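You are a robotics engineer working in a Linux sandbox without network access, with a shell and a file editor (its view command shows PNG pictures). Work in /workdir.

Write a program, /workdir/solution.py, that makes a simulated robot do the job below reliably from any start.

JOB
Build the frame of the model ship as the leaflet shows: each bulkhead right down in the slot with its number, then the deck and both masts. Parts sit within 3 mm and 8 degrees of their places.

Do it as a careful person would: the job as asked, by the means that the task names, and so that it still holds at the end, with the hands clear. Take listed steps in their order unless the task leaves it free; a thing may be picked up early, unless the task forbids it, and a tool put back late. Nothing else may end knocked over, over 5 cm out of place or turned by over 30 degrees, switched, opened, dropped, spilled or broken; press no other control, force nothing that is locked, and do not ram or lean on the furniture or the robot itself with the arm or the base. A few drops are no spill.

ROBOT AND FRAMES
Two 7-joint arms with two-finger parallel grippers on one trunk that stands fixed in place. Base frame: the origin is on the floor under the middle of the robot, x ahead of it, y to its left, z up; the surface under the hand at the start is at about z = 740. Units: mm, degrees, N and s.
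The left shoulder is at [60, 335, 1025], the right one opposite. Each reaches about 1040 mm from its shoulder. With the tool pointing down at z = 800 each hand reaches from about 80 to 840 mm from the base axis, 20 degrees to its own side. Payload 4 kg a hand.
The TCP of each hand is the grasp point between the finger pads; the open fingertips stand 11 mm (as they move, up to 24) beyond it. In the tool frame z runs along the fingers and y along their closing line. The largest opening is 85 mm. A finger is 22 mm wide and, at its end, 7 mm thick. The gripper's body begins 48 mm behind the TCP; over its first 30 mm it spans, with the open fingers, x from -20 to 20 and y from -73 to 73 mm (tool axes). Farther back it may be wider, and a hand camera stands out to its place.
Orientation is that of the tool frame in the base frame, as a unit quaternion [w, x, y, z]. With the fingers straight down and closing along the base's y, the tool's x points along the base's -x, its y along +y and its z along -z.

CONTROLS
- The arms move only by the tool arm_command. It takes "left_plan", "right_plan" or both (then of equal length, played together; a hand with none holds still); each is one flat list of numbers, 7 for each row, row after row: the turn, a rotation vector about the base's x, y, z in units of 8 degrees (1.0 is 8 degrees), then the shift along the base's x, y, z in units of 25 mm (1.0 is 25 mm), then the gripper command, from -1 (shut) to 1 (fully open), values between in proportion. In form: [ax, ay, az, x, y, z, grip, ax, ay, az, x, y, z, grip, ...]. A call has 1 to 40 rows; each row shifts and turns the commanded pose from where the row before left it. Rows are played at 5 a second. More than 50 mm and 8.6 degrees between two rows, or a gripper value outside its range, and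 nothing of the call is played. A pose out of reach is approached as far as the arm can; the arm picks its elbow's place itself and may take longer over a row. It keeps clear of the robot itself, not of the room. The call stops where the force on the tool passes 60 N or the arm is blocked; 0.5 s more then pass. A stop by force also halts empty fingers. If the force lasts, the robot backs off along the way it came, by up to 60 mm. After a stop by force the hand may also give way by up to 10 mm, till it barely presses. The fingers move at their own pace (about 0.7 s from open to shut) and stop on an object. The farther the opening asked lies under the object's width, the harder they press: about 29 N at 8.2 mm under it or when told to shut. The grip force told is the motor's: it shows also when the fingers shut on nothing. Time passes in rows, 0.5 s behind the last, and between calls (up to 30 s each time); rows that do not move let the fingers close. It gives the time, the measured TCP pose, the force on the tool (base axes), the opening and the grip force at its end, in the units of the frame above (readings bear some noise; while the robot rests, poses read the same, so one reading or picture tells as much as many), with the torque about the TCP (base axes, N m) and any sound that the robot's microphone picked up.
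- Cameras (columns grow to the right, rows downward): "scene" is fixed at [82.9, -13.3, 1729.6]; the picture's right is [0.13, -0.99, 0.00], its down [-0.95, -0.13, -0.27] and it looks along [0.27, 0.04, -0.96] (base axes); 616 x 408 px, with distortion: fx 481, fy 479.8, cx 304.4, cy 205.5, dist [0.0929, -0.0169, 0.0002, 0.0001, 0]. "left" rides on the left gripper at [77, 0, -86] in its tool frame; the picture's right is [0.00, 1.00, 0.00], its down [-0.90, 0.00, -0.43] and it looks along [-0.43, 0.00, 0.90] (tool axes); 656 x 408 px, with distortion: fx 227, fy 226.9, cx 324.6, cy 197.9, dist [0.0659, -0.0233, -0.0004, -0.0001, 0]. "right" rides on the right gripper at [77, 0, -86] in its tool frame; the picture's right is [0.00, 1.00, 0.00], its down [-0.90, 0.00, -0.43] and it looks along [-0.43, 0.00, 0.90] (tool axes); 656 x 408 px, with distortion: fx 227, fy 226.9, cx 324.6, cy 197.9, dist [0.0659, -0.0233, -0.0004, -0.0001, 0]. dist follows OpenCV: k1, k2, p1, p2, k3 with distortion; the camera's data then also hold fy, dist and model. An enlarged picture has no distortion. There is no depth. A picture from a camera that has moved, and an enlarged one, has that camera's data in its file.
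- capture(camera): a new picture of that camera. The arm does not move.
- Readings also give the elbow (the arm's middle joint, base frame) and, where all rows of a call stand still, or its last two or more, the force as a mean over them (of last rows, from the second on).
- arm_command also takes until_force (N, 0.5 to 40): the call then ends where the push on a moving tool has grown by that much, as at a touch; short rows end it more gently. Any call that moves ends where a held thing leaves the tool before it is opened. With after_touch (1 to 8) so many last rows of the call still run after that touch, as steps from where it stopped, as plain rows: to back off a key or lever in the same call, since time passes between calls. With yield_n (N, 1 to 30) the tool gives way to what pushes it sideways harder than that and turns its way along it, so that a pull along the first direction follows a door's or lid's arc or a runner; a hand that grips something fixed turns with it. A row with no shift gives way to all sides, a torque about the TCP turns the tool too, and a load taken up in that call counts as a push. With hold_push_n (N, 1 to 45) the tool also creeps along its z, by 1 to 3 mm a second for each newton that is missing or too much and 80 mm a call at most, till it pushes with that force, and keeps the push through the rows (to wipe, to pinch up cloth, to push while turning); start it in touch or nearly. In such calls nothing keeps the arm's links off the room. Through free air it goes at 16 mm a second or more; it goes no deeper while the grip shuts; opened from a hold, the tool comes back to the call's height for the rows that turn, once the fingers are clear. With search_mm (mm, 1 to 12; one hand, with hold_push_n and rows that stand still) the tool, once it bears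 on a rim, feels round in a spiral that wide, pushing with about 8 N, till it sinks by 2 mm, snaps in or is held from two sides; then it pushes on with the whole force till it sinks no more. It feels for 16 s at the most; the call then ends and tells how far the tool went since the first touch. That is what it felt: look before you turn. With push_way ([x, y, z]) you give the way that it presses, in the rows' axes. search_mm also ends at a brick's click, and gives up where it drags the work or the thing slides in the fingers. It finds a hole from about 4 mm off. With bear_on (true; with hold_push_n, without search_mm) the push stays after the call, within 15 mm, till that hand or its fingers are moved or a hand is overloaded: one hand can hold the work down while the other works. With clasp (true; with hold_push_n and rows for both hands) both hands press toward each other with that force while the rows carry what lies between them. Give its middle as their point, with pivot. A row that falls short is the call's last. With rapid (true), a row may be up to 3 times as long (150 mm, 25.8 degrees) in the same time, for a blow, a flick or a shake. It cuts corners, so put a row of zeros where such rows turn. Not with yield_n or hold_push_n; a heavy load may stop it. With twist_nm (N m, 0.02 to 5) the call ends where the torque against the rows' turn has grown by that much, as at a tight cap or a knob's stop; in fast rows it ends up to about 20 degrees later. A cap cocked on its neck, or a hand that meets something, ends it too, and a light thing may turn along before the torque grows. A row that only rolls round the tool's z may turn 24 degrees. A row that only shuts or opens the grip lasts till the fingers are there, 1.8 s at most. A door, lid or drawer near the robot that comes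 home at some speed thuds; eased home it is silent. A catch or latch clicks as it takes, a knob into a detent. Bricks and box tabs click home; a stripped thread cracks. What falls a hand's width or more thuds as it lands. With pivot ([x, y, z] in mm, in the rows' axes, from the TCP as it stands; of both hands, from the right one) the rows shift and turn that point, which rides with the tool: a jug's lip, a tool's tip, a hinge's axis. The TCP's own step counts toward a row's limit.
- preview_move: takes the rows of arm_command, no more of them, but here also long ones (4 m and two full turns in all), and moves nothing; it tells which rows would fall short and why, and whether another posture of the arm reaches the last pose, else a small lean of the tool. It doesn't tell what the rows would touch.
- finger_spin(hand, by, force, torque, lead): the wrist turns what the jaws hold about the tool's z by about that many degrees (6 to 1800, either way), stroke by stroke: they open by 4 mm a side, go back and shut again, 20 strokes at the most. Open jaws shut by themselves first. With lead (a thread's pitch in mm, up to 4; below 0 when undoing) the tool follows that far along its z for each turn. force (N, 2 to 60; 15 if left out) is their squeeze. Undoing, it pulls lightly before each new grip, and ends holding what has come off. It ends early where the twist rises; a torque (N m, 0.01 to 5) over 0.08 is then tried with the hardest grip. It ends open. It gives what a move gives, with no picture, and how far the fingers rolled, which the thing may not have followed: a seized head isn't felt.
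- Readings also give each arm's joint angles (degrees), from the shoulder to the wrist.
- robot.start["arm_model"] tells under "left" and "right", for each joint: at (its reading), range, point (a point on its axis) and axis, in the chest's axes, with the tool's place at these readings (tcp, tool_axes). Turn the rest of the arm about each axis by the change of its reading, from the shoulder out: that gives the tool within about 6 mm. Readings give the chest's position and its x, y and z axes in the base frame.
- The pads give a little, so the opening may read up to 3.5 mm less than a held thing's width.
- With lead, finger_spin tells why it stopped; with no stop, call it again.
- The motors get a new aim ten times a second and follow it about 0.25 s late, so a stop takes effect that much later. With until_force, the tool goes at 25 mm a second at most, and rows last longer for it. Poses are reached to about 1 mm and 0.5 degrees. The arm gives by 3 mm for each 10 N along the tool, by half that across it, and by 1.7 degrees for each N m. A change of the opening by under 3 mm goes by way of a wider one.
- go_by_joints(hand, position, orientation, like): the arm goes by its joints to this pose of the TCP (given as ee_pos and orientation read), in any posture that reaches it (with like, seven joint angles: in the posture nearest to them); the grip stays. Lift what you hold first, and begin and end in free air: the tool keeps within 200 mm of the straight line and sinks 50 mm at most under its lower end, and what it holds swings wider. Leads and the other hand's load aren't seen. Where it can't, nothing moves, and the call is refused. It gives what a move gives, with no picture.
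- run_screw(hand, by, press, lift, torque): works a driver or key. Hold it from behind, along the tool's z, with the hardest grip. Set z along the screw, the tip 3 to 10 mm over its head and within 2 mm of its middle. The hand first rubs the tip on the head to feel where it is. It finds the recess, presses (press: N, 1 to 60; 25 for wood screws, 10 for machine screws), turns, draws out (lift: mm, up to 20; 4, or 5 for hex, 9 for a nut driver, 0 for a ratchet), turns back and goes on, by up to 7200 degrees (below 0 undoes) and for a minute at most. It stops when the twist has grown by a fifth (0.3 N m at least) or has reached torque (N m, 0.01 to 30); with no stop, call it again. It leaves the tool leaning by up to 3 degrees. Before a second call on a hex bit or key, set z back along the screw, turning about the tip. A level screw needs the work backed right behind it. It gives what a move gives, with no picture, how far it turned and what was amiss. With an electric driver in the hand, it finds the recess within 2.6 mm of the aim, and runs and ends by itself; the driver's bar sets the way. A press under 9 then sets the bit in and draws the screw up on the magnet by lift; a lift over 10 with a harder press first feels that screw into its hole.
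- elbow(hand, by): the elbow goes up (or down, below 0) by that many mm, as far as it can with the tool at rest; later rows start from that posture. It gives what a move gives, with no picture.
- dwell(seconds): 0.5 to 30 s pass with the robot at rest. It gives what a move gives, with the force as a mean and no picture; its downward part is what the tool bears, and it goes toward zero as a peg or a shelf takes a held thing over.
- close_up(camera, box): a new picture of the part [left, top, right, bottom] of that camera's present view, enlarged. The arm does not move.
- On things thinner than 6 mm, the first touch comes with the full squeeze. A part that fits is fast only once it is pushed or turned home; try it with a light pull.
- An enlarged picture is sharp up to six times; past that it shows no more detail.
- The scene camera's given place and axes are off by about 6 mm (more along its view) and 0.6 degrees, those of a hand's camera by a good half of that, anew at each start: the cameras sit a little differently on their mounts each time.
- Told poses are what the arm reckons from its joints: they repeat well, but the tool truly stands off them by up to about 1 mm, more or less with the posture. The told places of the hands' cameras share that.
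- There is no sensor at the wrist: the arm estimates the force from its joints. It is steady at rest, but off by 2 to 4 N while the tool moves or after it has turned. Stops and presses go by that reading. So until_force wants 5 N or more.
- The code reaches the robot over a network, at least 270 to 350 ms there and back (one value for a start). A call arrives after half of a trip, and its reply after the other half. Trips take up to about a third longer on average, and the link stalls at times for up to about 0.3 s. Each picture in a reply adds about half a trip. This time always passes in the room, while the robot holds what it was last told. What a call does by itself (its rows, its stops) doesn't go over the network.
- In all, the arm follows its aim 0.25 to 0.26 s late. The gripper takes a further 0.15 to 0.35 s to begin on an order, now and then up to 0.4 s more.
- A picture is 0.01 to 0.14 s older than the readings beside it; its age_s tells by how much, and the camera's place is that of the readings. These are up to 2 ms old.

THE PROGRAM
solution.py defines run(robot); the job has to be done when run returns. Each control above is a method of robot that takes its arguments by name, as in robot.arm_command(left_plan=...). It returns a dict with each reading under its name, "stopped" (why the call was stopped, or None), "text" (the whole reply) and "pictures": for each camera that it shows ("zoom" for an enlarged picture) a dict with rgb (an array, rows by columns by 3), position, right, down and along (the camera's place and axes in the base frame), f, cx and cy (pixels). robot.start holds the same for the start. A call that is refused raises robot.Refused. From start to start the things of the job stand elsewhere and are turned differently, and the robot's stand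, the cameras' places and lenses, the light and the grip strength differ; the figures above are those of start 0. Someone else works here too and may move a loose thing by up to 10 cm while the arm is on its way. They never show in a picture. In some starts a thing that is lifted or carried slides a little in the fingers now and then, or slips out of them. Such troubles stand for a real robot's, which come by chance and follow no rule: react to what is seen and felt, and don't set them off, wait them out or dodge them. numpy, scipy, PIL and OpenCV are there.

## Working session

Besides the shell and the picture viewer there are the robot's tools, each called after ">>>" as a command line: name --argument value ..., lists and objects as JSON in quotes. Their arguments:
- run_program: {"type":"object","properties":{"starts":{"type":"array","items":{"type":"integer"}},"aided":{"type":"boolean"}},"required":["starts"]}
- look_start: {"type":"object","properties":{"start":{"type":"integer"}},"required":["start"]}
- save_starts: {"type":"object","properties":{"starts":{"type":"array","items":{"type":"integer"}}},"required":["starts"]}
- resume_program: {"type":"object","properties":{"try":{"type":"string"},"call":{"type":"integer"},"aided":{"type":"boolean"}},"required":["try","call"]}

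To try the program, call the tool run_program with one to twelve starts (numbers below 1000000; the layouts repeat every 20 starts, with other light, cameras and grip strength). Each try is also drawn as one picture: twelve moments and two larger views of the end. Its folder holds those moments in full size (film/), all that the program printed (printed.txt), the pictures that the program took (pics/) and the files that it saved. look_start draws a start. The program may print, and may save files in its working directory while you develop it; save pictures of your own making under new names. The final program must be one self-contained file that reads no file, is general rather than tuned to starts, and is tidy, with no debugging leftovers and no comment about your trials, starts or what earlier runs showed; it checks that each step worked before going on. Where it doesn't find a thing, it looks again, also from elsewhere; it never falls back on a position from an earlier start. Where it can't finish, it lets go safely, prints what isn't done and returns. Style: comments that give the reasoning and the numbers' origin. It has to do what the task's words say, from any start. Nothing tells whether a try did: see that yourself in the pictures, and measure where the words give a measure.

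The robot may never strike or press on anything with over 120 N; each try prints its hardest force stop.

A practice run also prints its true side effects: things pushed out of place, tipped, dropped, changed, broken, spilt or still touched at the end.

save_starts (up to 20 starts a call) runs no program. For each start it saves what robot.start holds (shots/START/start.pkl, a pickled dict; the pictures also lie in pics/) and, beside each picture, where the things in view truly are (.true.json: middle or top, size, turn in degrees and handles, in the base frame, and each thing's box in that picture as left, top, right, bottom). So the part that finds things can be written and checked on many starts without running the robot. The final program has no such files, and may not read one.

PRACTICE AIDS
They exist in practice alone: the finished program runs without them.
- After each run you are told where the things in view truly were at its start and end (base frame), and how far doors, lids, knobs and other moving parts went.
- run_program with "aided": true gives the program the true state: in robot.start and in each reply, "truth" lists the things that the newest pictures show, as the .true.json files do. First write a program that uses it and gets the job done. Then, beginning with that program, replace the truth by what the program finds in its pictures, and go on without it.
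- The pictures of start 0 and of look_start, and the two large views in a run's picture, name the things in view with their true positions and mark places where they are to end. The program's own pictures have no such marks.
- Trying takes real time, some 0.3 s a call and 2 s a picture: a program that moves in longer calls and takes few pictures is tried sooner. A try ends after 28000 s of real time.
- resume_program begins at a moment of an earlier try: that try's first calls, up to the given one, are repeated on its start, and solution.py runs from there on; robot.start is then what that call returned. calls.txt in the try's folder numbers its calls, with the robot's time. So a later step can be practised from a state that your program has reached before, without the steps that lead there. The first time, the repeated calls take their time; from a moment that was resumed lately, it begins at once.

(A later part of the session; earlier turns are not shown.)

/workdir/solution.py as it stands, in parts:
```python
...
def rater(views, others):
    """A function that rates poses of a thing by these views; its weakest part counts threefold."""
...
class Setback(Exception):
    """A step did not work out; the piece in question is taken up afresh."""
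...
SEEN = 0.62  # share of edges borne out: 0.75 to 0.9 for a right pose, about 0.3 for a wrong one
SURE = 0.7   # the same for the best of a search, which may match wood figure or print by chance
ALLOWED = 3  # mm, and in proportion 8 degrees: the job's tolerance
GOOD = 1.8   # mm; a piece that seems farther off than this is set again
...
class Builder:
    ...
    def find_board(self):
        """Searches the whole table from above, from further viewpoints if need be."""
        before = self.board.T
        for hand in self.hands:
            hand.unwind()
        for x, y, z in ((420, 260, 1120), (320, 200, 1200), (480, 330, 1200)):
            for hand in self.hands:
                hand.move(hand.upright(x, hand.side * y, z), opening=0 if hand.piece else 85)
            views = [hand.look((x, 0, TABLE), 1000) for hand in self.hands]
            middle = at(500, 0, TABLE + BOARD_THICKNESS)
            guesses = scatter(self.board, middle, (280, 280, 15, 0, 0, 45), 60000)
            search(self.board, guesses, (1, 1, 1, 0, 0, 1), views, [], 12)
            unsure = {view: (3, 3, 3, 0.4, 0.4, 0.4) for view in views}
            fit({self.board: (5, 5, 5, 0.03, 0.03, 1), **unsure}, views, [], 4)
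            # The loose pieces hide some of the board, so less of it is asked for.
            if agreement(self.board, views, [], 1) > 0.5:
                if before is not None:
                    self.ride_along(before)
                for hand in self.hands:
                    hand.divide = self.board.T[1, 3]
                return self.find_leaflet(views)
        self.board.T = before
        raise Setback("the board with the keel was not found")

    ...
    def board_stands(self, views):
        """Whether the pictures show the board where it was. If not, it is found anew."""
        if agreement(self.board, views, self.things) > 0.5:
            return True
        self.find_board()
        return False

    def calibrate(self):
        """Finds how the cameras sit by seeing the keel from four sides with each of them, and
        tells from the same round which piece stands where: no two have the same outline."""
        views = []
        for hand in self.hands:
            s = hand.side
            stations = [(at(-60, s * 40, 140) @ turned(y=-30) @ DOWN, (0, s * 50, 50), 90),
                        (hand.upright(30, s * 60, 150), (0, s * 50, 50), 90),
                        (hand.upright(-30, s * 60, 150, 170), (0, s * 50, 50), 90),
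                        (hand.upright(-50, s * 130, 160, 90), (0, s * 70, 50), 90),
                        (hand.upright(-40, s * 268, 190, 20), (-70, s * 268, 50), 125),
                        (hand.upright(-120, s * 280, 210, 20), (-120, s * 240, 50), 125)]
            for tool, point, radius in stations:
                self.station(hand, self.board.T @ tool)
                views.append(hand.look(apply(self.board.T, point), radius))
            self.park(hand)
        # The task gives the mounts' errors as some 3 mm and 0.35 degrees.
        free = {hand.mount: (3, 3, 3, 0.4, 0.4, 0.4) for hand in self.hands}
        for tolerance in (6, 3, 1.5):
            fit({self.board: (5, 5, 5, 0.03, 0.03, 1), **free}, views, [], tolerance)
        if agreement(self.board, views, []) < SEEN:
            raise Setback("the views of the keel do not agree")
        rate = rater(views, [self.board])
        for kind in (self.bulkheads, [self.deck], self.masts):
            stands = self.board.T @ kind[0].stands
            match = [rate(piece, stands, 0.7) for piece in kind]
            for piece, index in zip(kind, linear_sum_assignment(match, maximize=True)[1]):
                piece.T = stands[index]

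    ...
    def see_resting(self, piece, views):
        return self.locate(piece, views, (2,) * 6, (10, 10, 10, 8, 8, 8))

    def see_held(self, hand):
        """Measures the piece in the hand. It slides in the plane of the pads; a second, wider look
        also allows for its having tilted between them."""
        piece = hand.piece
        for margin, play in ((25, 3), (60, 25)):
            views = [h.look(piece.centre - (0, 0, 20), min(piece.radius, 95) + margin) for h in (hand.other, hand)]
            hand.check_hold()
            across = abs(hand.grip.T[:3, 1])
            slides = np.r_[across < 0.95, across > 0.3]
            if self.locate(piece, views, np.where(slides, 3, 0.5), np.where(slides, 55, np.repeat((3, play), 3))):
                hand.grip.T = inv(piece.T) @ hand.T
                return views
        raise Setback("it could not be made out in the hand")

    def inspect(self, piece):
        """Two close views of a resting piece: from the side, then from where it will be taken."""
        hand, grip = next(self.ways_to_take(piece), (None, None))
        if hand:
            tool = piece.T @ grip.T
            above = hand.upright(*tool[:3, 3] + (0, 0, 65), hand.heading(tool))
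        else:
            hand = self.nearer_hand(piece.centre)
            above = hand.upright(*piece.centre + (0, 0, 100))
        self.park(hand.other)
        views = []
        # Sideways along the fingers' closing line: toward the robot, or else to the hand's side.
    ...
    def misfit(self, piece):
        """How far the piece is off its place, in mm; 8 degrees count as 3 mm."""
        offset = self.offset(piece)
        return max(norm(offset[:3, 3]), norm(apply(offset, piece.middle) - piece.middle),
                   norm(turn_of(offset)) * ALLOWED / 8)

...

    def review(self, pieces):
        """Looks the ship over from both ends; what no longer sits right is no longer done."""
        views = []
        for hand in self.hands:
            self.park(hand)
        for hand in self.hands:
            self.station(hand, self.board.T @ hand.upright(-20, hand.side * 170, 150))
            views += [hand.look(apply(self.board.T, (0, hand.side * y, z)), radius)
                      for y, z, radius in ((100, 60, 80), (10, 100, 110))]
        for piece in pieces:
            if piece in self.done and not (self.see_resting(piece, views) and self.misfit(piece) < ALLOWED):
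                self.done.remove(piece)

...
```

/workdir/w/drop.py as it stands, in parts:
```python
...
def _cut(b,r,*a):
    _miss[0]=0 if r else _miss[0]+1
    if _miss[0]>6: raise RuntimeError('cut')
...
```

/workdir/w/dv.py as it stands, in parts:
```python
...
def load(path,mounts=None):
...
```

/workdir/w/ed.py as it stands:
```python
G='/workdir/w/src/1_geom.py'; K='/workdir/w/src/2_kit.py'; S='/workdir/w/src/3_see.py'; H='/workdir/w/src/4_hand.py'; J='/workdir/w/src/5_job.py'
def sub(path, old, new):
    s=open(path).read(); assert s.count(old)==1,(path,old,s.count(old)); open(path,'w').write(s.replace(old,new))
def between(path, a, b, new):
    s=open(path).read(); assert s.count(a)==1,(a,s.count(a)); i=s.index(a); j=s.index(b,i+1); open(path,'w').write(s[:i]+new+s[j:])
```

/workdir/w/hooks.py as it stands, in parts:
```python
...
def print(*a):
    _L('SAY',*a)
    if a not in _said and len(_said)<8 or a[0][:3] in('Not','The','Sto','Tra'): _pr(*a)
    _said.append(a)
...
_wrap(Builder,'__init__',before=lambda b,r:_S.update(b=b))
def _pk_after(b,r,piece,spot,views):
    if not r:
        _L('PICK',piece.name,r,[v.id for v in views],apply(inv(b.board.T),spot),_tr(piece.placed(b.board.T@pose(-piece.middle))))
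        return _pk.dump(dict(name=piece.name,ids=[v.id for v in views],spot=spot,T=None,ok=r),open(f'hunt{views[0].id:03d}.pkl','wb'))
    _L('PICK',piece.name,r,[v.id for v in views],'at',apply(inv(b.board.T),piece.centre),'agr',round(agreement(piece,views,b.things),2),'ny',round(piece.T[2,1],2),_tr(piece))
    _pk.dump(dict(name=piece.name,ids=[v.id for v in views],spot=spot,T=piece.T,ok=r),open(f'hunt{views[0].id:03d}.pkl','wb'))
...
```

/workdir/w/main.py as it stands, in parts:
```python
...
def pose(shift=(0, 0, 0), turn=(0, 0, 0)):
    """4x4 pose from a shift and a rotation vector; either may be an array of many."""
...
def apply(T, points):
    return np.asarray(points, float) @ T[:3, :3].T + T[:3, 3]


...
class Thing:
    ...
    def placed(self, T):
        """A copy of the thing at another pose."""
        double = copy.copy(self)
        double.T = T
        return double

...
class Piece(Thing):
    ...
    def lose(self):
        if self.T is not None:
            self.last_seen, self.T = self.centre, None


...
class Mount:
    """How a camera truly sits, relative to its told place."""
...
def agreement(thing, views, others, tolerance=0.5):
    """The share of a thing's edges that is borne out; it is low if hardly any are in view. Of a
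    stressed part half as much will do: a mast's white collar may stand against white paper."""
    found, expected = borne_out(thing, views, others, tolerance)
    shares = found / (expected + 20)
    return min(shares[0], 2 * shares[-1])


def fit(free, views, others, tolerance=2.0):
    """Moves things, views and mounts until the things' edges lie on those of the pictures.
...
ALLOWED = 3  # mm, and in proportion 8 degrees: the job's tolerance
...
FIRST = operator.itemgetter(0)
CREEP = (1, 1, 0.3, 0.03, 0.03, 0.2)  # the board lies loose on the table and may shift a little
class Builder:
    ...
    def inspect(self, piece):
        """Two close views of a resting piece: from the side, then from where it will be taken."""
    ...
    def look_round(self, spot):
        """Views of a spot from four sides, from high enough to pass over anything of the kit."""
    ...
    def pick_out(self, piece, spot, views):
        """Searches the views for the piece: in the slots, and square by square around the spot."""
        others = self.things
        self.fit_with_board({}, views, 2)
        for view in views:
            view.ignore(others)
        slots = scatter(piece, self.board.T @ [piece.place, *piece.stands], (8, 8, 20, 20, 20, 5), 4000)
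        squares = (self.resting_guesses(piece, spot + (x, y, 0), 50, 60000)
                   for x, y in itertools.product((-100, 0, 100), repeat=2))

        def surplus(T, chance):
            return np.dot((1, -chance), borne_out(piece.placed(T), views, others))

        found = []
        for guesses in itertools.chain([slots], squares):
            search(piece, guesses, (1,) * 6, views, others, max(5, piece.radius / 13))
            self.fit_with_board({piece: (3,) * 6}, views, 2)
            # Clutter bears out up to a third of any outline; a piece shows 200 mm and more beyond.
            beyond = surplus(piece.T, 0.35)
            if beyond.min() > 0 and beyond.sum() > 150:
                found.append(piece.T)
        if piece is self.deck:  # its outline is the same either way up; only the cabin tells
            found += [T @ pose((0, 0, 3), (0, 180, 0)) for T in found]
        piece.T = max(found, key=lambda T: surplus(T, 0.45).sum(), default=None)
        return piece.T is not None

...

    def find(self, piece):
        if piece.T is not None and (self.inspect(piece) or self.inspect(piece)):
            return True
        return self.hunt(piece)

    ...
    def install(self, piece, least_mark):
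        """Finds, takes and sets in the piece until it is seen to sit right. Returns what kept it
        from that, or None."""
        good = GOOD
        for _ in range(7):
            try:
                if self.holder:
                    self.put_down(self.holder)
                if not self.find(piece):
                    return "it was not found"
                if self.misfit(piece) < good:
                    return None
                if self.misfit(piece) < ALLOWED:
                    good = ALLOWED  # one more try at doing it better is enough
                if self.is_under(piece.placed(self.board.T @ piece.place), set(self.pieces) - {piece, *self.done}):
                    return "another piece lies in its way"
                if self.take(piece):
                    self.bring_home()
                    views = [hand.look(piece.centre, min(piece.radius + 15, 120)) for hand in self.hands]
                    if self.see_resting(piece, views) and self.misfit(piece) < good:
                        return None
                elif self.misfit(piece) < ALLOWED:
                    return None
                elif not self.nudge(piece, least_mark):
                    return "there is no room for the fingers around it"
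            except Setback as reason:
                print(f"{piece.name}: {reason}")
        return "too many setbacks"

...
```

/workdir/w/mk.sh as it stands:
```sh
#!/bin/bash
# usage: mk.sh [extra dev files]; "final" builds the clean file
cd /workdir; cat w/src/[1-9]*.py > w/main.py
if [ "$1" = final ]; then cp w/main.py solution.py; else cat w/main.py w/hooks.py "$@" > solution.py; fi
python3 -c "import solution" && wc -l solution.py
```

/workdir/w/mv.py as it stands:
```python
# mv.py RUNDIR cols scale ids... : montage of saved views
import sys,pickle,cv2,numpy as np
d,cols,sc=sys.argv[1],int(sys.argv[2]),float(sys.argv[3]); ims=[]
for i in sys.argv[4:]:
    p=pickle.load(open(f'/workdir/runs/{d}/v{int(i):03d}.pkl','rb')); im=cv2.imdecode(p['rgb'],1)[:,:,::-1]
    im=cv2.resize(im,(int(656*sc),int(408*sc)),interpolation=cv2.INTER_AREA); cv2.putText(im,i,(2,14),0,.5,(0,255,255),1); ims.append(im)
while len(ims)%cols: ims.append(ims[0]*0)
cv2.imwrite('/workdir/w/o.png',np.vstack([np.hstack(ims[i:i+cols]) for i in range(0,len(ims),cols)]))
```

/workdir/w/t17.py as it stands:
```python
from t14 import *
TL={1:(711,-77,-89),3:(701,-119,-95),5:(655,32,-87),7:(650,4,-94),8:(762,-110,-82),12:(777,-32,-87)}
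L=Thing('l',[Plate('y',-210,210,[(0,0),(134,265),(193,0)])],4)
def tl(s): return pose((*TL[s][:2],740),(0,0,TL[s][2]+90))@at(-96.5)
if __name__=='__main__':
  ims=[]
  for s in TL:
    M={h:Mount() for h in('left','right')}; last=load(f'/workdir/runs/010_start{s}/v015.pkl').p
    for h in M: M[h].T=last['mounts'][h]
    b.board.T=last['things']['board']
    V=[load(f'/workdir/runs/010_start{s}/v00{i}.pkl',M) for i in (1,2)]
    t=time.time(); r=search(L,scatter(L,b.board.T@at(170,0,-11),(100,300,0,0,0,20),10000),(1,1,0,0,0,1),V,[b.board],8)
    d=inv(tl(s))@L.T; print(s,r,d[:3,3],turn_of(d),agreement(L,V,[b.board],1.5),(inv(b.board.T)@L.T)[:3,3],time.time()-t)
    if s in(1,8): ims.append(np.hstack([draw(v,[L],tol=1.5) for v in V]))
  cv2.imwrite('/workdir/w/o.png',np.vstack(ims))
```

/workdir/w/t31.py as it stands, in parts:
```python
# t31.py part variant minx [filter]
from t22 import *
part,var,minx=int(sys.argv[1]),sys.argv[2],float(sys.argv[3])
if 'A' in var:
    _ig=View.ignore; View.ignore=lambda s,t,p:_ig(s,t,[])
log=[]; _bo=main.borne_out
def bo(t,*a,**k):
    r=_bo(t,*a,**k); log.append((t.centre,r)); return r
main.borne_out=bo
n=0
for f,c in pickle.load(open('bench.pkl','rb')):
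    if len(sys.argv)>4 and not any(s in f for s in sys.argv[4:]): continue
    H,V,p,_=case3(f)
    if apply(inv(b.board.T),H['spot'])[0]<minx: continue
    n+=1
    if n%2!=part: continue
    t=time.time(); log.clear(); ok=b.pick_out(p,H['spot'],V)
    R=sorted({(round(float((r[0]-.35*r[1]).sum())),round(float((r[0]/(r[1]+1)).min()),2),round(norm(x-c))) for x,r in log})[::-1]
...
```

```bash
cd /workdir/w; python3 - <<'E'
from ed import *
sub(J,'''        """Searches the views for the piece: in the slots, and square by square around the spot."""
''','''        """Searches the views for the piece: in the slots, and square by square around the spot.
        Returns the mm of its edges that the best match shows beyond chance, and that pose."""
''')
between(J,"            # Clutter bears out up to a third","    def find(self, piece):",'''            # Clutter bears out up to a third of any outline; each part has to do better.
            if surplus(piece.T, 0.35).min() > 0:
                found.append(piece.T)
        piece.T = None
        if not found:
            return 0, None
        if piece is self.deck:  # its outline is the same either way up; only the cabin tells
            found += [T @ pose((0, 0, 3), (0, 180, 0)) for T in found]
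        best = max(found, key=lambda T: surplus(T, 0.45).sum())
        return surplus(best, 0.35).sum(), best

    def sightings(self, piece):
        """Searches around where the piece was last seen, then all over the board and beside it.
        A piece in plain view shows 300 mm of edge or more, while planks or print can mimic 200:
        such doubtful sightings are kept till last."""
        last = np.r_[piece.last_seen[:2], self.board.T[2, 3]]
        spots = apply(self.board.T, list(itertools.product((-190, -60, 70), range(-400, 401, 200), [0])))
        doubtful = []
        for spot in [last, *sorted(spots, key=lambda spot: norm(spot - last))]:
            edge, T = self.pick_out(piece, spot, self.look_round(spot))
            if edge > 250:
                yield T
            elif edge > 120:
                doubtful.append((edge, T))
        yield from (T for _, T in sorted(doubtful, key=FIRST, reverse=True))

    def hunt(self, piece):
        piece.lose()
        for sighting in self.sightings(piece):
            piece.T = sighting
            if self.inspect(piece):
                return True
            piece.T = None
        return False

''')
sub(J,'''                    good = ALLOWED  # one more try at doing it better is enough
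''','''                    good = min(good + 0.4, ALLOWED)  # a mast has play: each new try asks for less
''')
sub('hooks.py',"""def _pk_after(b,r,piece,spot,views):
    if not r:
""","""def _pk_after(b,r,piece,spot,views):
    r,T=round(float(r[0])),r[1]; piece=piece.placed(T)
    if r<120:
""")
sub('drop.py',"0 if r else","0 if r[0]>250 else")
sub('t31.py',"ok=b.pick_out(p,H['spot'],V)","e,p.T=b.pick_out(p,H['spot'],V); ok=e>120")
E
awk '$1>610 && $1<930' ../runs/018_start1/log.txt | grep -E "LOC|==|DROP|PICK|UF|SAY" | cut -c1-200; python3 mv.py 018_start1 3 0.8 121 122 127 128 133 134 139 140
```

```text
618.7 LOC bulkhead 1 [109, 110, 111, 112] OK agr [0.77, 0.7, 0.0, 0.14] brd 0.85 off [ 0.   0.  -0.1 -0.7 -0.1  1.1] misfit 0.5 B [491.6   0.1 750.2  -0.1] TRUE d=[-1.   0.1 -0.6] tilt 0 yaw -89.0
618.7 LOC bulkhead 2 [109, 110, 111, 112] OK agr [0.81, 0.7, 0.0, 0.8] brd 0.85 off [ 0.1 -0.1 -0.1 -0.3 -0.  -0.2] misfit 0.2 B [491.6   0.1 750.2  -0.1] TRUE d=[-1.   0.  -0.6] tilt 0 yaw 90.0
618.7 LOC bulkhead 4 [109, 110, 111, 112] OK agr [0.81, 0.76, 0.63, 0.72] brd 0.85 off [ 0.2 -0.  -0.2  0.1 -0.1 -0.1] misfit 0.3 B [491.6   0.1 750.2  -0.1] TRUE d=[-1.   0.2 -0.5] tilt 0 yaw -90.0
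618.7 LOC bulkhead 5 [109, 110, 111, 112] OK agr [0.64, 0.7, 0.79, 0.69] brd 0.85 off [ 0.1  0.2 -0.2 -0.2 -0.  -0. ] misfit 0.3 B [491.5   0.1 750.2  -0.1] TRUE d=[-1.1  0.3 -1. ] tilt 0 yaw 90.0
618.7 LOC bulkhead 6 [109, 110, 111, 112] OK agr [0.0, 0.72, 0.78, 0.72] brd 0.85 off [ 0.2 -0.2 -0.2 -0.3 -0.  -0.1] misfit 0.4 B [491.5   0.1 750.1  -0.1] TRUE d=[-1.1 -0.  -0.5] tilt 0 yaw -90.0
618.7 LOC bulkhead 7 [109, 110, 111, 112] OK agr [0.0, 0.72, 0.77, 0.7] brd 0.84 off [ 0.4 -0.1 -0.2 -0.1 -0.3 -0. ] misfit 0.5 B [491.5   0.1 750.1  -0.1] TRUE d=[-0.9  0.1 -0.5] tilt 0 yaw -90.0
618.7 LOC bulkhead 8 [109, 110, 111, 112] OK agr [0.0, 0.0, 0.76, 0.66] brd 0.84 off [-0.2 -0.1  0.3  0.5 -0.1 -0. ] misfit 0.4 B [491.5   0.2 750.1  -0.1] TRUE d=[-1.5  0.3 -0.4] tilt 0 yaw 90.0
618.7 == install bulkhead 3 
618.7 == inspect bulkhead 3
633.6 LOC bulkhead 3 [113, 114] FAIL agr [0.36, 0.78] brd 0.91 off [-117.5    5.2  -65.   125.  -126.3    0.3] misfit 134.3 B [492.2   0.1 749.7  -0.1] TRUE d=[ 57.5 116.2  17.1] tilt 73 yaw -168.0
633.6 == inspect bulkhead 3
641.3 LOC bulkhead 3 [115, 116] FAIL agr [0.37, 0.76] brd 0.92 off [-117.5    5.3  -64.9  125.  -126.3    0.2] misfit 134.3 B [492.3   0.1 749.6  -0.1] TRUE d=[ 57.5 116.2  17.1] tilt 73 yaw -168.0
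641.3 == hunt bulkhead 3
658.1 PICK bulkhead 3 True [117, 118, 119, 120] at [-174.8  -53.4   13.5] agr 0.72 ny 0.95 TRUE d=[-0.8 -0.2 -0.5] tilt 73 yaw -168.0
658.1 == inspect bulkhead 3
698.1 LOC bulkhead 3 [121, 122] OK agr [0.9, 0.93] brd 0.94 off [-160.9 -100.1  -59.   -71.1   28.   -50.9] misfit 211.7 B [491.8  -0.  749.9  -0.1] TRUE d=[-0.7 -0.6 -0. ] tilt 73 yaw -168.0
698.1 == take bulkhead 3
698.1 == nudge bulkhead 3 
732.1   mv r [-194.8    4.3   39.5] hd -12 z [ 22  20 -96] ok [ 1.2  0.5 -0.3] 0.2 F [-1.8, -0.5, -0.8] w 0.0 [ 46  33 -15 129  81  13  55] UF 
736.4   mv r [-180.1  -78.4   39.4] hd -12 z [ 22  20 -96] ok [-0.2  0.5  0.1] 0.3 F [-1.2, 0.5, -1.8] w 0.0 [ 29  31 -22 139 115  13  32] UF 
738.6 == hunt bulkhead 3
751.4 PICK bulkhead 3 True [123, 124, 125, 126] at [-174.4  -53.6   14.2] agr 0.71 ny 0.95 TRUE d=[-1.2 -1.3  0.2] tilt 73 yaw -168.0
751.4 == inspect bulkhead 3
787.7 LOC bulkhead 3 [127, 128] OK agr [0.94, 0.92] brd 0.91 off [-160.8 -100.1  -59.1  -71.    27.9  -50.8] misfit 211.7 B [491.2  -1.1 749.9  -0.3] TRUE d=[-1.3 -1.2 -0.2] tilt 73 yaw -168.0
787.7 == take bulkhead 3
787.7 == nudge bulkhead 3 
787.7 SAY bulkhead 3: there is no room for the fingers around it
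787.7 == review 
849.3 LOC bulkhead 1 [129, 130, 131, 132] OK agr [0.78, 0.7, 0.0, 0.21] brd 0.84 off [ 0.  -0.   0.1 -0.7 -0.2  1.2] misfit 0.5 B [491.9  -0.2 750.1  -0.1] TRUE d=[-0.8 -0.3 -0.6] tilt 0 yaw -89.0
849.3 LOC bulkhead 2 [129, 130, 131, 132] OK agr [0.76, 0.69, 0.0, 0.8] brd 0.84 off [ 0.1 -0.2 -0.1 -0.3 -0.  -0.2] misfit 0.3 B [491.9  -0.1 750.2  -0.1] TRUE d=[-0.8 -0.2 -0.6] tilt 0 yaw 90.0
849.3 LOC bulkhead 4 [129, 130, 131, 132] OK agr [0.8, 0.73, 0.55, 0.73] brd 0.84 off [ 0.2 -0.1 -0.1  0.1 -0.  -0.1] misfit 0.3 B [491.8  -0.  750.3  -0.1] TRUE d=[-0.8  0.1 -0.4] tilt 0 yaw -90.0
849.3 LOC bulkhead 5 [129, 130, 131, 132] OK agr [0.7, 0.7, 0.78, 0.69] brd 0.84 off [ 0.1  0.2 -0.1 -0.1 -0.  -0.1] misfit 0.3 B [491.8  -0.  750.3  -0.1] TRUE d=[-1.   0.2 -0.8] tilt 0 yaw 90.0
849.3 LOC bulkhead 6 [129, 130, 131, 132] OK agr [0.0, 0.72, 0.78, 0.74] brd 0.84 off [ 0.2 -0.2 -0.2 -0.2  0.  -0. ] misfit 0.4 B [491.7  -0.  750.3  -0.1] TRUE d=[-1.  -0.1 -0.3] tilt 0 yaw -90.0
849.3 LOC bulkhead 7 [129, 130, 131, 132] OK agr [0.0, 0.73, 0.71, 0.61] brd 0.84 off [ 0.4 -0.1 -0.3 -0.  -0.2 -0.1] misfit 0.5 B [491.7  -0.  750.3  -0.1] TRUE d=[-0.8  0.  -0.4] tilt 0 yaw -90.0
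849.3 LOC bulkhead 8 [129, 130, 131, 132] OK agr [0.0, 0.0, 0.76, 0.61] brd 0.84 off [-0.6 -0.3  1.2  0.7  0.1  0. ] misfit 1.4 B [491.6   0.  750.2  -0.1] TRUE d=[-2.   0.   0.6] tilt 0 yaw 90.0
849.3 == install bulkhead 3 
849.3 == inspect bulkhead 3
862.1 LOC bulkhead 3 [133, 134] OK agr [0.89, 0.93] brd 0.94 off [-160.7 -100.3  -59.8  -71.    28.   -50.9] misfit 211.9 B [491.6   0.  750.3  -0.1] TRUE d=[-0.6 -0.7 -0.1] tilt 73 yaw -168.0
862.1 == take bulkhead 3
862.1 == nudge bulkhead 3 
898.7   mv r [-177.1   10.3   40.7] hd 89 z [-15  21 -97] ok [-0.3 -0.1  0.1] 0.3 F [-1.1, -0.1, 0.8] w 0.0 [ 26  40 -24 112   0  29  46] UF 
903.0   mv r [-164.6  -72.8   40.8] hd 89 z [-15  21 -97] ok [-0.3 -0.5  0.7] 0.2 F [-1.7, 1.5, -2.4] w 0.0 [ 13  37 -26 120  -1  27  58] UF 
904.8 == hunt bulkhead 3
919.0 PICK bulkhead 3 True [135, 136, 137, 138] at [-189.5  -78.1    9.2] agr 0.66 ny 0.97 TRUE d=[-0.8 -0.5  0.2] tilt 76 yaw -169.0
919.0 == inspect bulkhead 3
```

View /workdir/w/o.png

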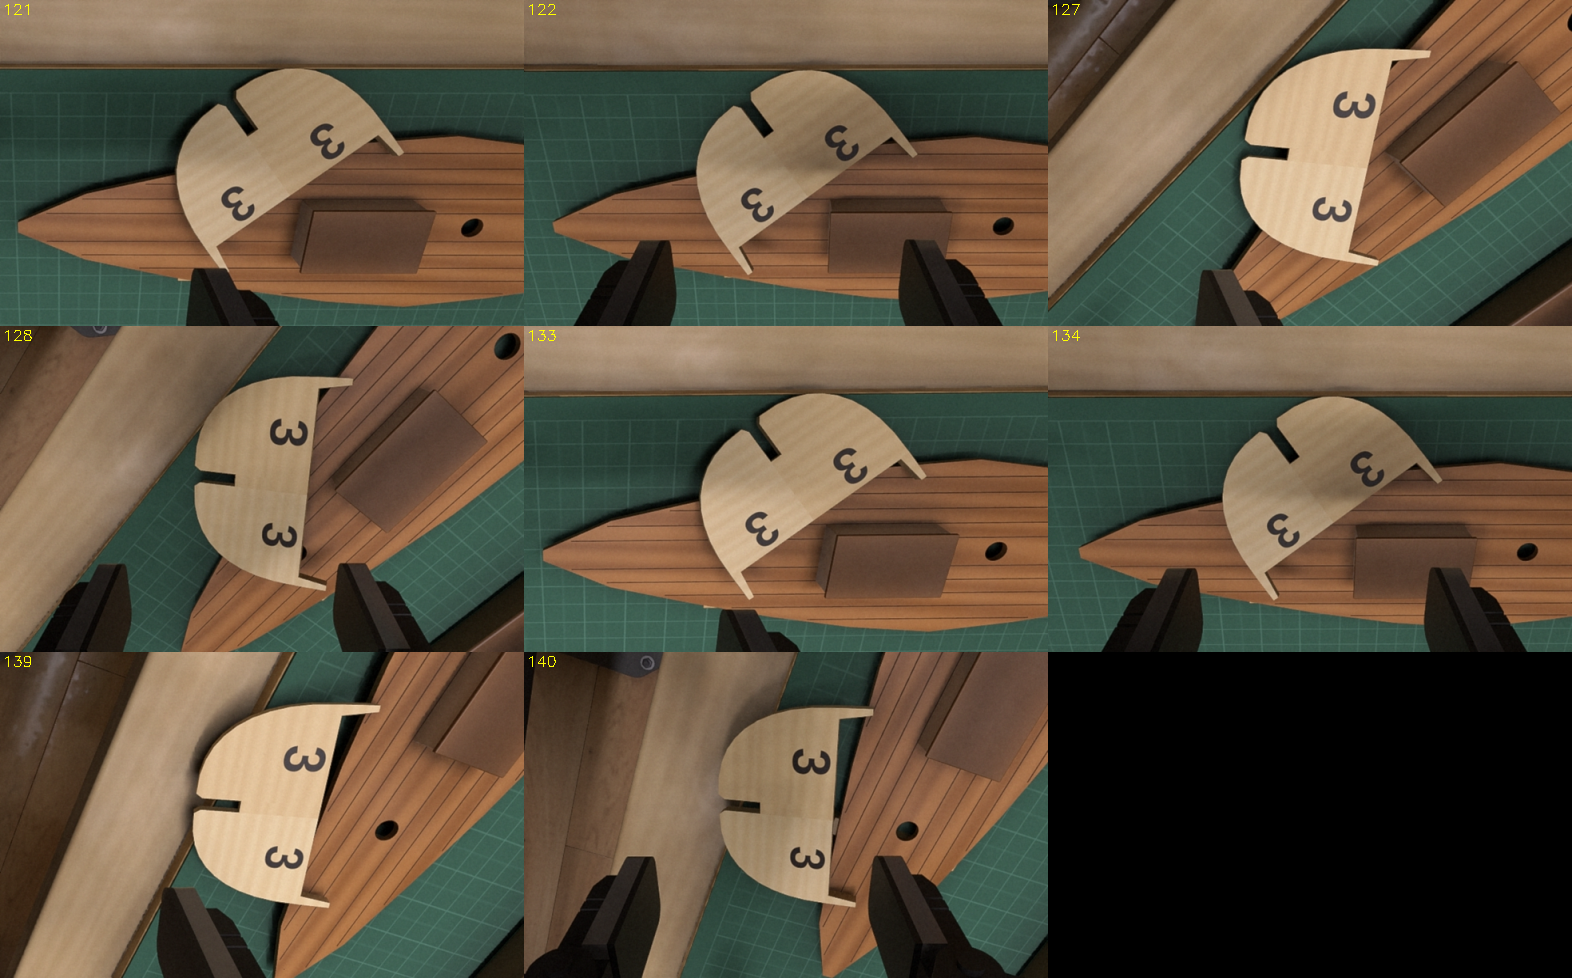

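```bash
cd /workdir/w; cat > t33.py <<'E'
from t22 import *
for d in sorted(glob.glob('/workdir/runs/01[36]_start*')):
    last=pickle.load(open(d+'/v015.pkl','rb')); M={h:Mount() for h in('left','right')}
    for h in M: M[h].T=last['mounts'][h]
    b.board.T=last['things']['board']; V=[load(f'{d}/v{i:03d}.pkl',M) for i in range(3,15)]
    fit({b.board:CREEP},V,[],1.5)
    print(d[-3:],np.array([agreement(b.board,[v],[]) for v in V]),round(agreement(b.board,V,[]),2),'leaflet' in last['things'])
E
OMP_NUM_THREADS=1 python3 t33.py; awk 'length>100' main.py | wc -l; awk 'length>110' main.py | wc -l
```

```text
101 [0.88 0.93 0.83 0.88 0.76 0.71 0.86 0.93 0.85 0.88 0.76 0.7 ] 0.83 True
102 [0.85 0.94 0.86 0.88 0.75 0.69 0.88 0.93 0.85 0.87 0.75 0.68] 0.83 True
103 [0.87 0.93 0.84 0.86 0.76 0.71 0.88 0.93 0.85 0.88 0.76 0.69] 0.83 True
104 [0.89 0.92 0.87 0.86 0.76 0.7  0.88 0.93 0.81 0.89 0.76 0.7 ] 0.83 True
105 [0.89 0.94 0.86 0.87 0.75 0.7  0.9  0.94 0.84 0.88 0.75 0.69] 0.83 True
106 [0.85 0.94 0.84 0.85 0.75 0.69 0.89 0.93 0.84 0.88 0.76 0.68] 0.83 True
107 [0.84 0.93 0.84 0.86 0.71 0.67 0.86 0.94 0.85 0.86 0.76 0.71] 0.82 True
108 [0.89 0.94 0.87 0.88 0.76 0.71 0.88 0.93 0.84 0.83 0.75 0.69] 0.83 True
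109 [0.88 0.94 0.86 0.87 0.75 0.71 0.88 0.93 0.82 0.87 0.75 0.71] 0.83 True
110 [0.85 0.92 0.85 0.87 0.7  0.67 0.89 0.93 0.84 0.89 0.75 0.69] 0.82 True
111 [0.89 0.93 0.86 0.87 0.75 0.69 0.88 0.93 0.84 0.88 0.75 0.68] 0.83 True
112 [0.89 0.94 0.87 0.87 0.75 0.69 0.9  0.93 0.84 0.88 0.76 0.69] 0.84 True
113 [0.82 0.93 0.85 0.83 0.74 0.67 0.89 0.9  0.86 0.85 0.75 0.69] 0.82 True
114 [0.87 0.93 0.84 0.87 0.73 0.68 0.89 0.94 0.85 0.88 0.76 0.7 ] 0.83 True
115 [0.87 0.94 0.86 0.88 0.75 0.69 0.88 0.93 0.84 0.88 0.75 0.69] 0.83 True
116 [0.84 0.93 0.84 0.87 0.72 0.68 0.86 0.94 0.83 0.87 0.76 0.69] 0.82 True
52
10
```

```bash
cd /workdir/w; python3 - <<'E'
from ed import *
sub(J,"""ALLOWED = 3  # mm""","""BOARD_SEEN = 0.5  # the same for the board, some of which the loose pieces hide
ALLOWED = 3  # mm""")
sub(J,"""            # The loose pieces hide some of the board, so less of it is asked for.
            if agreement(self.board, views, [], 1) > 0.5:""","""            if agreement(self.board, views, [], 1) > BOARD_SEEN:""")
sub(J,"agreement(self.board, views, self.things) > 0.5:","agreement(self.board, views, self.things) > BOARD_SEEN:")
sub(J,'''        """Finds how the cameras sit by seeing the keel from four sides with each of them, and
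        tells from the same round which piece stands where: no two have the same outline."""
''','''        """Finds how the cameras sit by seeing the keel from four sides with each of them, and then
        the rack on its side. Returns these views."""
''')
between(J,"        if agreement(self.board, views, []) < SEEN:","        rate = rater(views, [self.board])",'''        return views

    def survey(self):
        """Finds the board and tells which piece stands where on it: no two have the same outline."""
        for _ in range(3):  # the board may be moved between two views
            for hand in self.hands:
                hand.mount = Mount()
            self.find_board()
            views = self.calibrate()
            if all(agreement(self.board, [view], []) > BOARD_SEEN for view in views):
                break
        else:
            raise Setback("the views of the keel do not agree")
''')
sub(J,"""        self.find_board()
        self.calibrate()
""","""        self.survey()
""")
sub(J,"""    def review(self, pieces):
""","""    def review(self, stage):
""")
sub(J,"""        for piece in pieces:
            if piece in self.done and not (self.see_resting(piece, views) and self.misfit(piece) < ALLOWED):
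""","""        for piece in self.done & {*stage, self.deck}:  # setting a mast might disturb the deck
            if not (self.see_resting(piece, views) and self.misfit(piece) < ALLOWED):
""")
E
cd ..; w/mk.sh final; awk 'length>100 {print NR": "$0}' solution.py; python3 -m pyflakes solution.py; python3 -m black --version
```

```text
1519 solution.py
61:     of a stressed plate count so many times, and have to be seen apart from the rest of the thing."""
237:               box(-41.4, 41.4, -181.6, 181.6, -8, 19.1), box(-13.3, 13.3, -150.4, 160.4, 19.1, 25.5)]
246:     plates += [box(BATTENS_X - 30, BATTENS_X + 30, y - 4, y + 4, -8, BATTEN_LEVEL) for y in (-82, 82)]
264:     finger = [(11, y + 7.5, tip - 38, tip), (7.5, y + 14, tip - 38, tip - 6), (19.5, y + 14, -60, tip - 38),
295:         self.place, self.stands, self.entry, self.lying = place, np.array(stands), entry, np.array(lying)
302:             self.grips.append(Grip(twin @ fingertips @ turned(z=flip), width, gap, rank + flip / 18))
317:     piece = Piece(f"bulkhead {n}", [plate], at(0, SLOTS[n], DECK_LEVEL), stands, depth - 10, (0, 180),
343:     side = [(15.7, 150.2)] + [(BULKHEADS[n][0] / 2 - 5.6, y) for n, y in SLOTS.items()] + [(2.6, -163)]
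346:     piece = Piece("deck", [Plate("z", 0, 3, mirrored(side), *holes), cabin, hatch], at(z=DECK_LEVEL),
391:     return pose(picture["position"], turn_of(np.array([picture[key] for key in ("right", "down", "along")]).T))
416:         self.mat = cv2.erode(np.uint8(level[..., 1] > 1.16 * level[..., 0]), np.ones((5, 5), np.uint8))
429:         return (u > margin) & (v > margin) & (u < self.width - 1 - margin) & (v < self.height - 1 - margin)
492:         keep = keep[first_hit({thing, *others, *view.hands}, eye, rays) > 1 - 0.7 / norm(rays, axis=1)]
497:         normal = np.cross(rays / norm(rays, axis=1)[:, None], thing.tangents[keep] @ thing.T[:3, :3].T)
500:         self.weight, self.parts = weight[keep] * thing.lengths[keep] * seen_length, thing.parts[keep]
606:         direction = np.int32(np.arctan2(dv, du) * (DIRECTIONS / np.pi) + DIRECTIONS + 0.5) % DIRECTIONS
609:         result.append((weight * (maps[direction, v // shrink, u // shrink] - 0.1)) @ thing.parts[pick])
642:         brood = np.concatenate([guesses[:, None], scatter(thing, guesses, unit * strictness, 24)], 1)
699:         lean, heading = np.degrees(np.arccos(np.clip(-tools[..., 2, 2], -1, 1))), self.heading(tools)
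705:         dip = np.arccos(np.clip((FOREARM ** 2 + span ** 2 - UPPER_ARM ** 2) / (2 * FOREARM * span), -1, 1))
707:         forearm = np.stack([np.cos(slope) * np.cos(bearing), np.cos(slope) * np.sin(bearing), np.sin(slope)], -1)
739:             rows += [[*(turn / count / 8), *(shift / count / 25), min(self.opening / 42.5 - 1, 1)]] * count
765:             self.aim = poses[-1] @ pose(0.3 * miss[:3, 3], 0.3 * turn_of(miss)) if arrived else self.T
788:         reply = self.robot.close_up(camera=self.name, box=[int(v) for v in (*(middle - half), *(middle + half))])
790:         return View(reply["pictures"]["zoom"], self.mount, [gripper(h.T, h.width) for h in (self, self.other)])
977:         """Finds the board and tells which piece stands where on it: no two have the same outline."""
1024:             views = [h.look(piece.centre - (0, 0, 20), min(piece.radius, 95) + margin) for h in (hand.other, hand)]
1028:             if self.locate(piece, views, np.where(slides, 3, 0.5), np.where(slides, 55, np.repeat((3, play), 3))):
1045:         aside = min((above @ at(0, y, -25) for y in (85, -85)), key=lambda T: T[0, 3] - hand.side * T[1, 3] / 2)
1066:         turns = pose(turn=np.degrees(Rotation.from_quat(RANDOM.normal(size=(count, 4))).as_rotvec()))
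1082:         slots = scatter(piece, self.board.T @ [piece.place, *piece.stands], (8, 8, 20, 20, 20, 5), 4000)
1109:         spots = apply(self.board.T, list(itertools.product((-190, -60, 70), range(-400, 401, 200), [0])))
1171:                 options.append((strain / 2 + self.seat_strain(hand.other, piece, piece.grips[i]), i, meeting))
1176:             if not any(a.overlaps(b) for a, b in pairs) and self.leads_home(hand.other, piece, grip, passes):
1180:         return grip.rank + min(hand.strain(self.board.T @ piece.place @ piece.twins @ grip.T).min(), 150)
1189:         """Hands and grips for which there is room: fewest changes of hand and least strain first."""
1194:                 self.is_free(gripper(tool @ at(z=-back), grip.opening, 1), piece) for back in (0, 25, 50))
1200:         for passes, most in enumerate((None, 12, 4)):  # planning ahead is slow, so only for the best
1219:         tool = at(z=apply(T, piece.middle)[2] - apply(tool, (0, 0, tip_length(grip.opening)))[2]) @ tool
1221:         free = (self.is_free(gripper(at(z=up) @ tool, grip.opening, margin), piece) for up, margin in trials)
1254:             outside = abs(apply(inv(self.board.T), points.mean(0)) - self.board.middle) - self.board.half
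1256:             return self.room_around(piece, T) + (min(norm(points - piece.cloud, axis=1).mean(), 40) - crowding) / 40
1259:             stops = list(self.imagine_push(hand, piece, tips @ at(z=-tip_length(0)), bearing))[:1:-4]
1264:         """Pushes as mark, start and end, the best first: random ones, then variations of the best."""
1268:                 turn = turned(*RANDOM.normal(0, 12, 2)) @ turned(z=bearing + 90 * RANDOM.integers(4)) @ DOWN
1273:             varied = [(tips @ pose(RANDOM.normal(0, (3, 3, 1)), RANDOM.normal(0, 5, 3)), RANDOM.normal(bearing, 8))
1284:             if mark > least_mark and hand.can_follow([*self.route(hand, start @ at(z=-40)), start, end]):
1309:                    for shape in (piece.placed(T @ piece.T), gripper(T @ piece.T @ grip.T, grip.width))):
1357:             ways = itertools.chain(*(self.ways_to_pass(hand, piece, hand.grip, passes) for passes in (0, 1)))
1380:             gripper(at(z=z) @ tool, hand.grip.opening), piece.placed(at(z=z) @ tool @ inv(hand.grip.T)))]
1451:                 if self.is_under(piece.placed(self.board.T @ piece.place), set(self.pieces) - {piece, *self.done}):
1455:                     views = [hand.look(piece.centre, min(piece.radius + 15, 120)) for hand in self.hands]
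python3.13: No module named pyflakes
python3.13: No module named black
```

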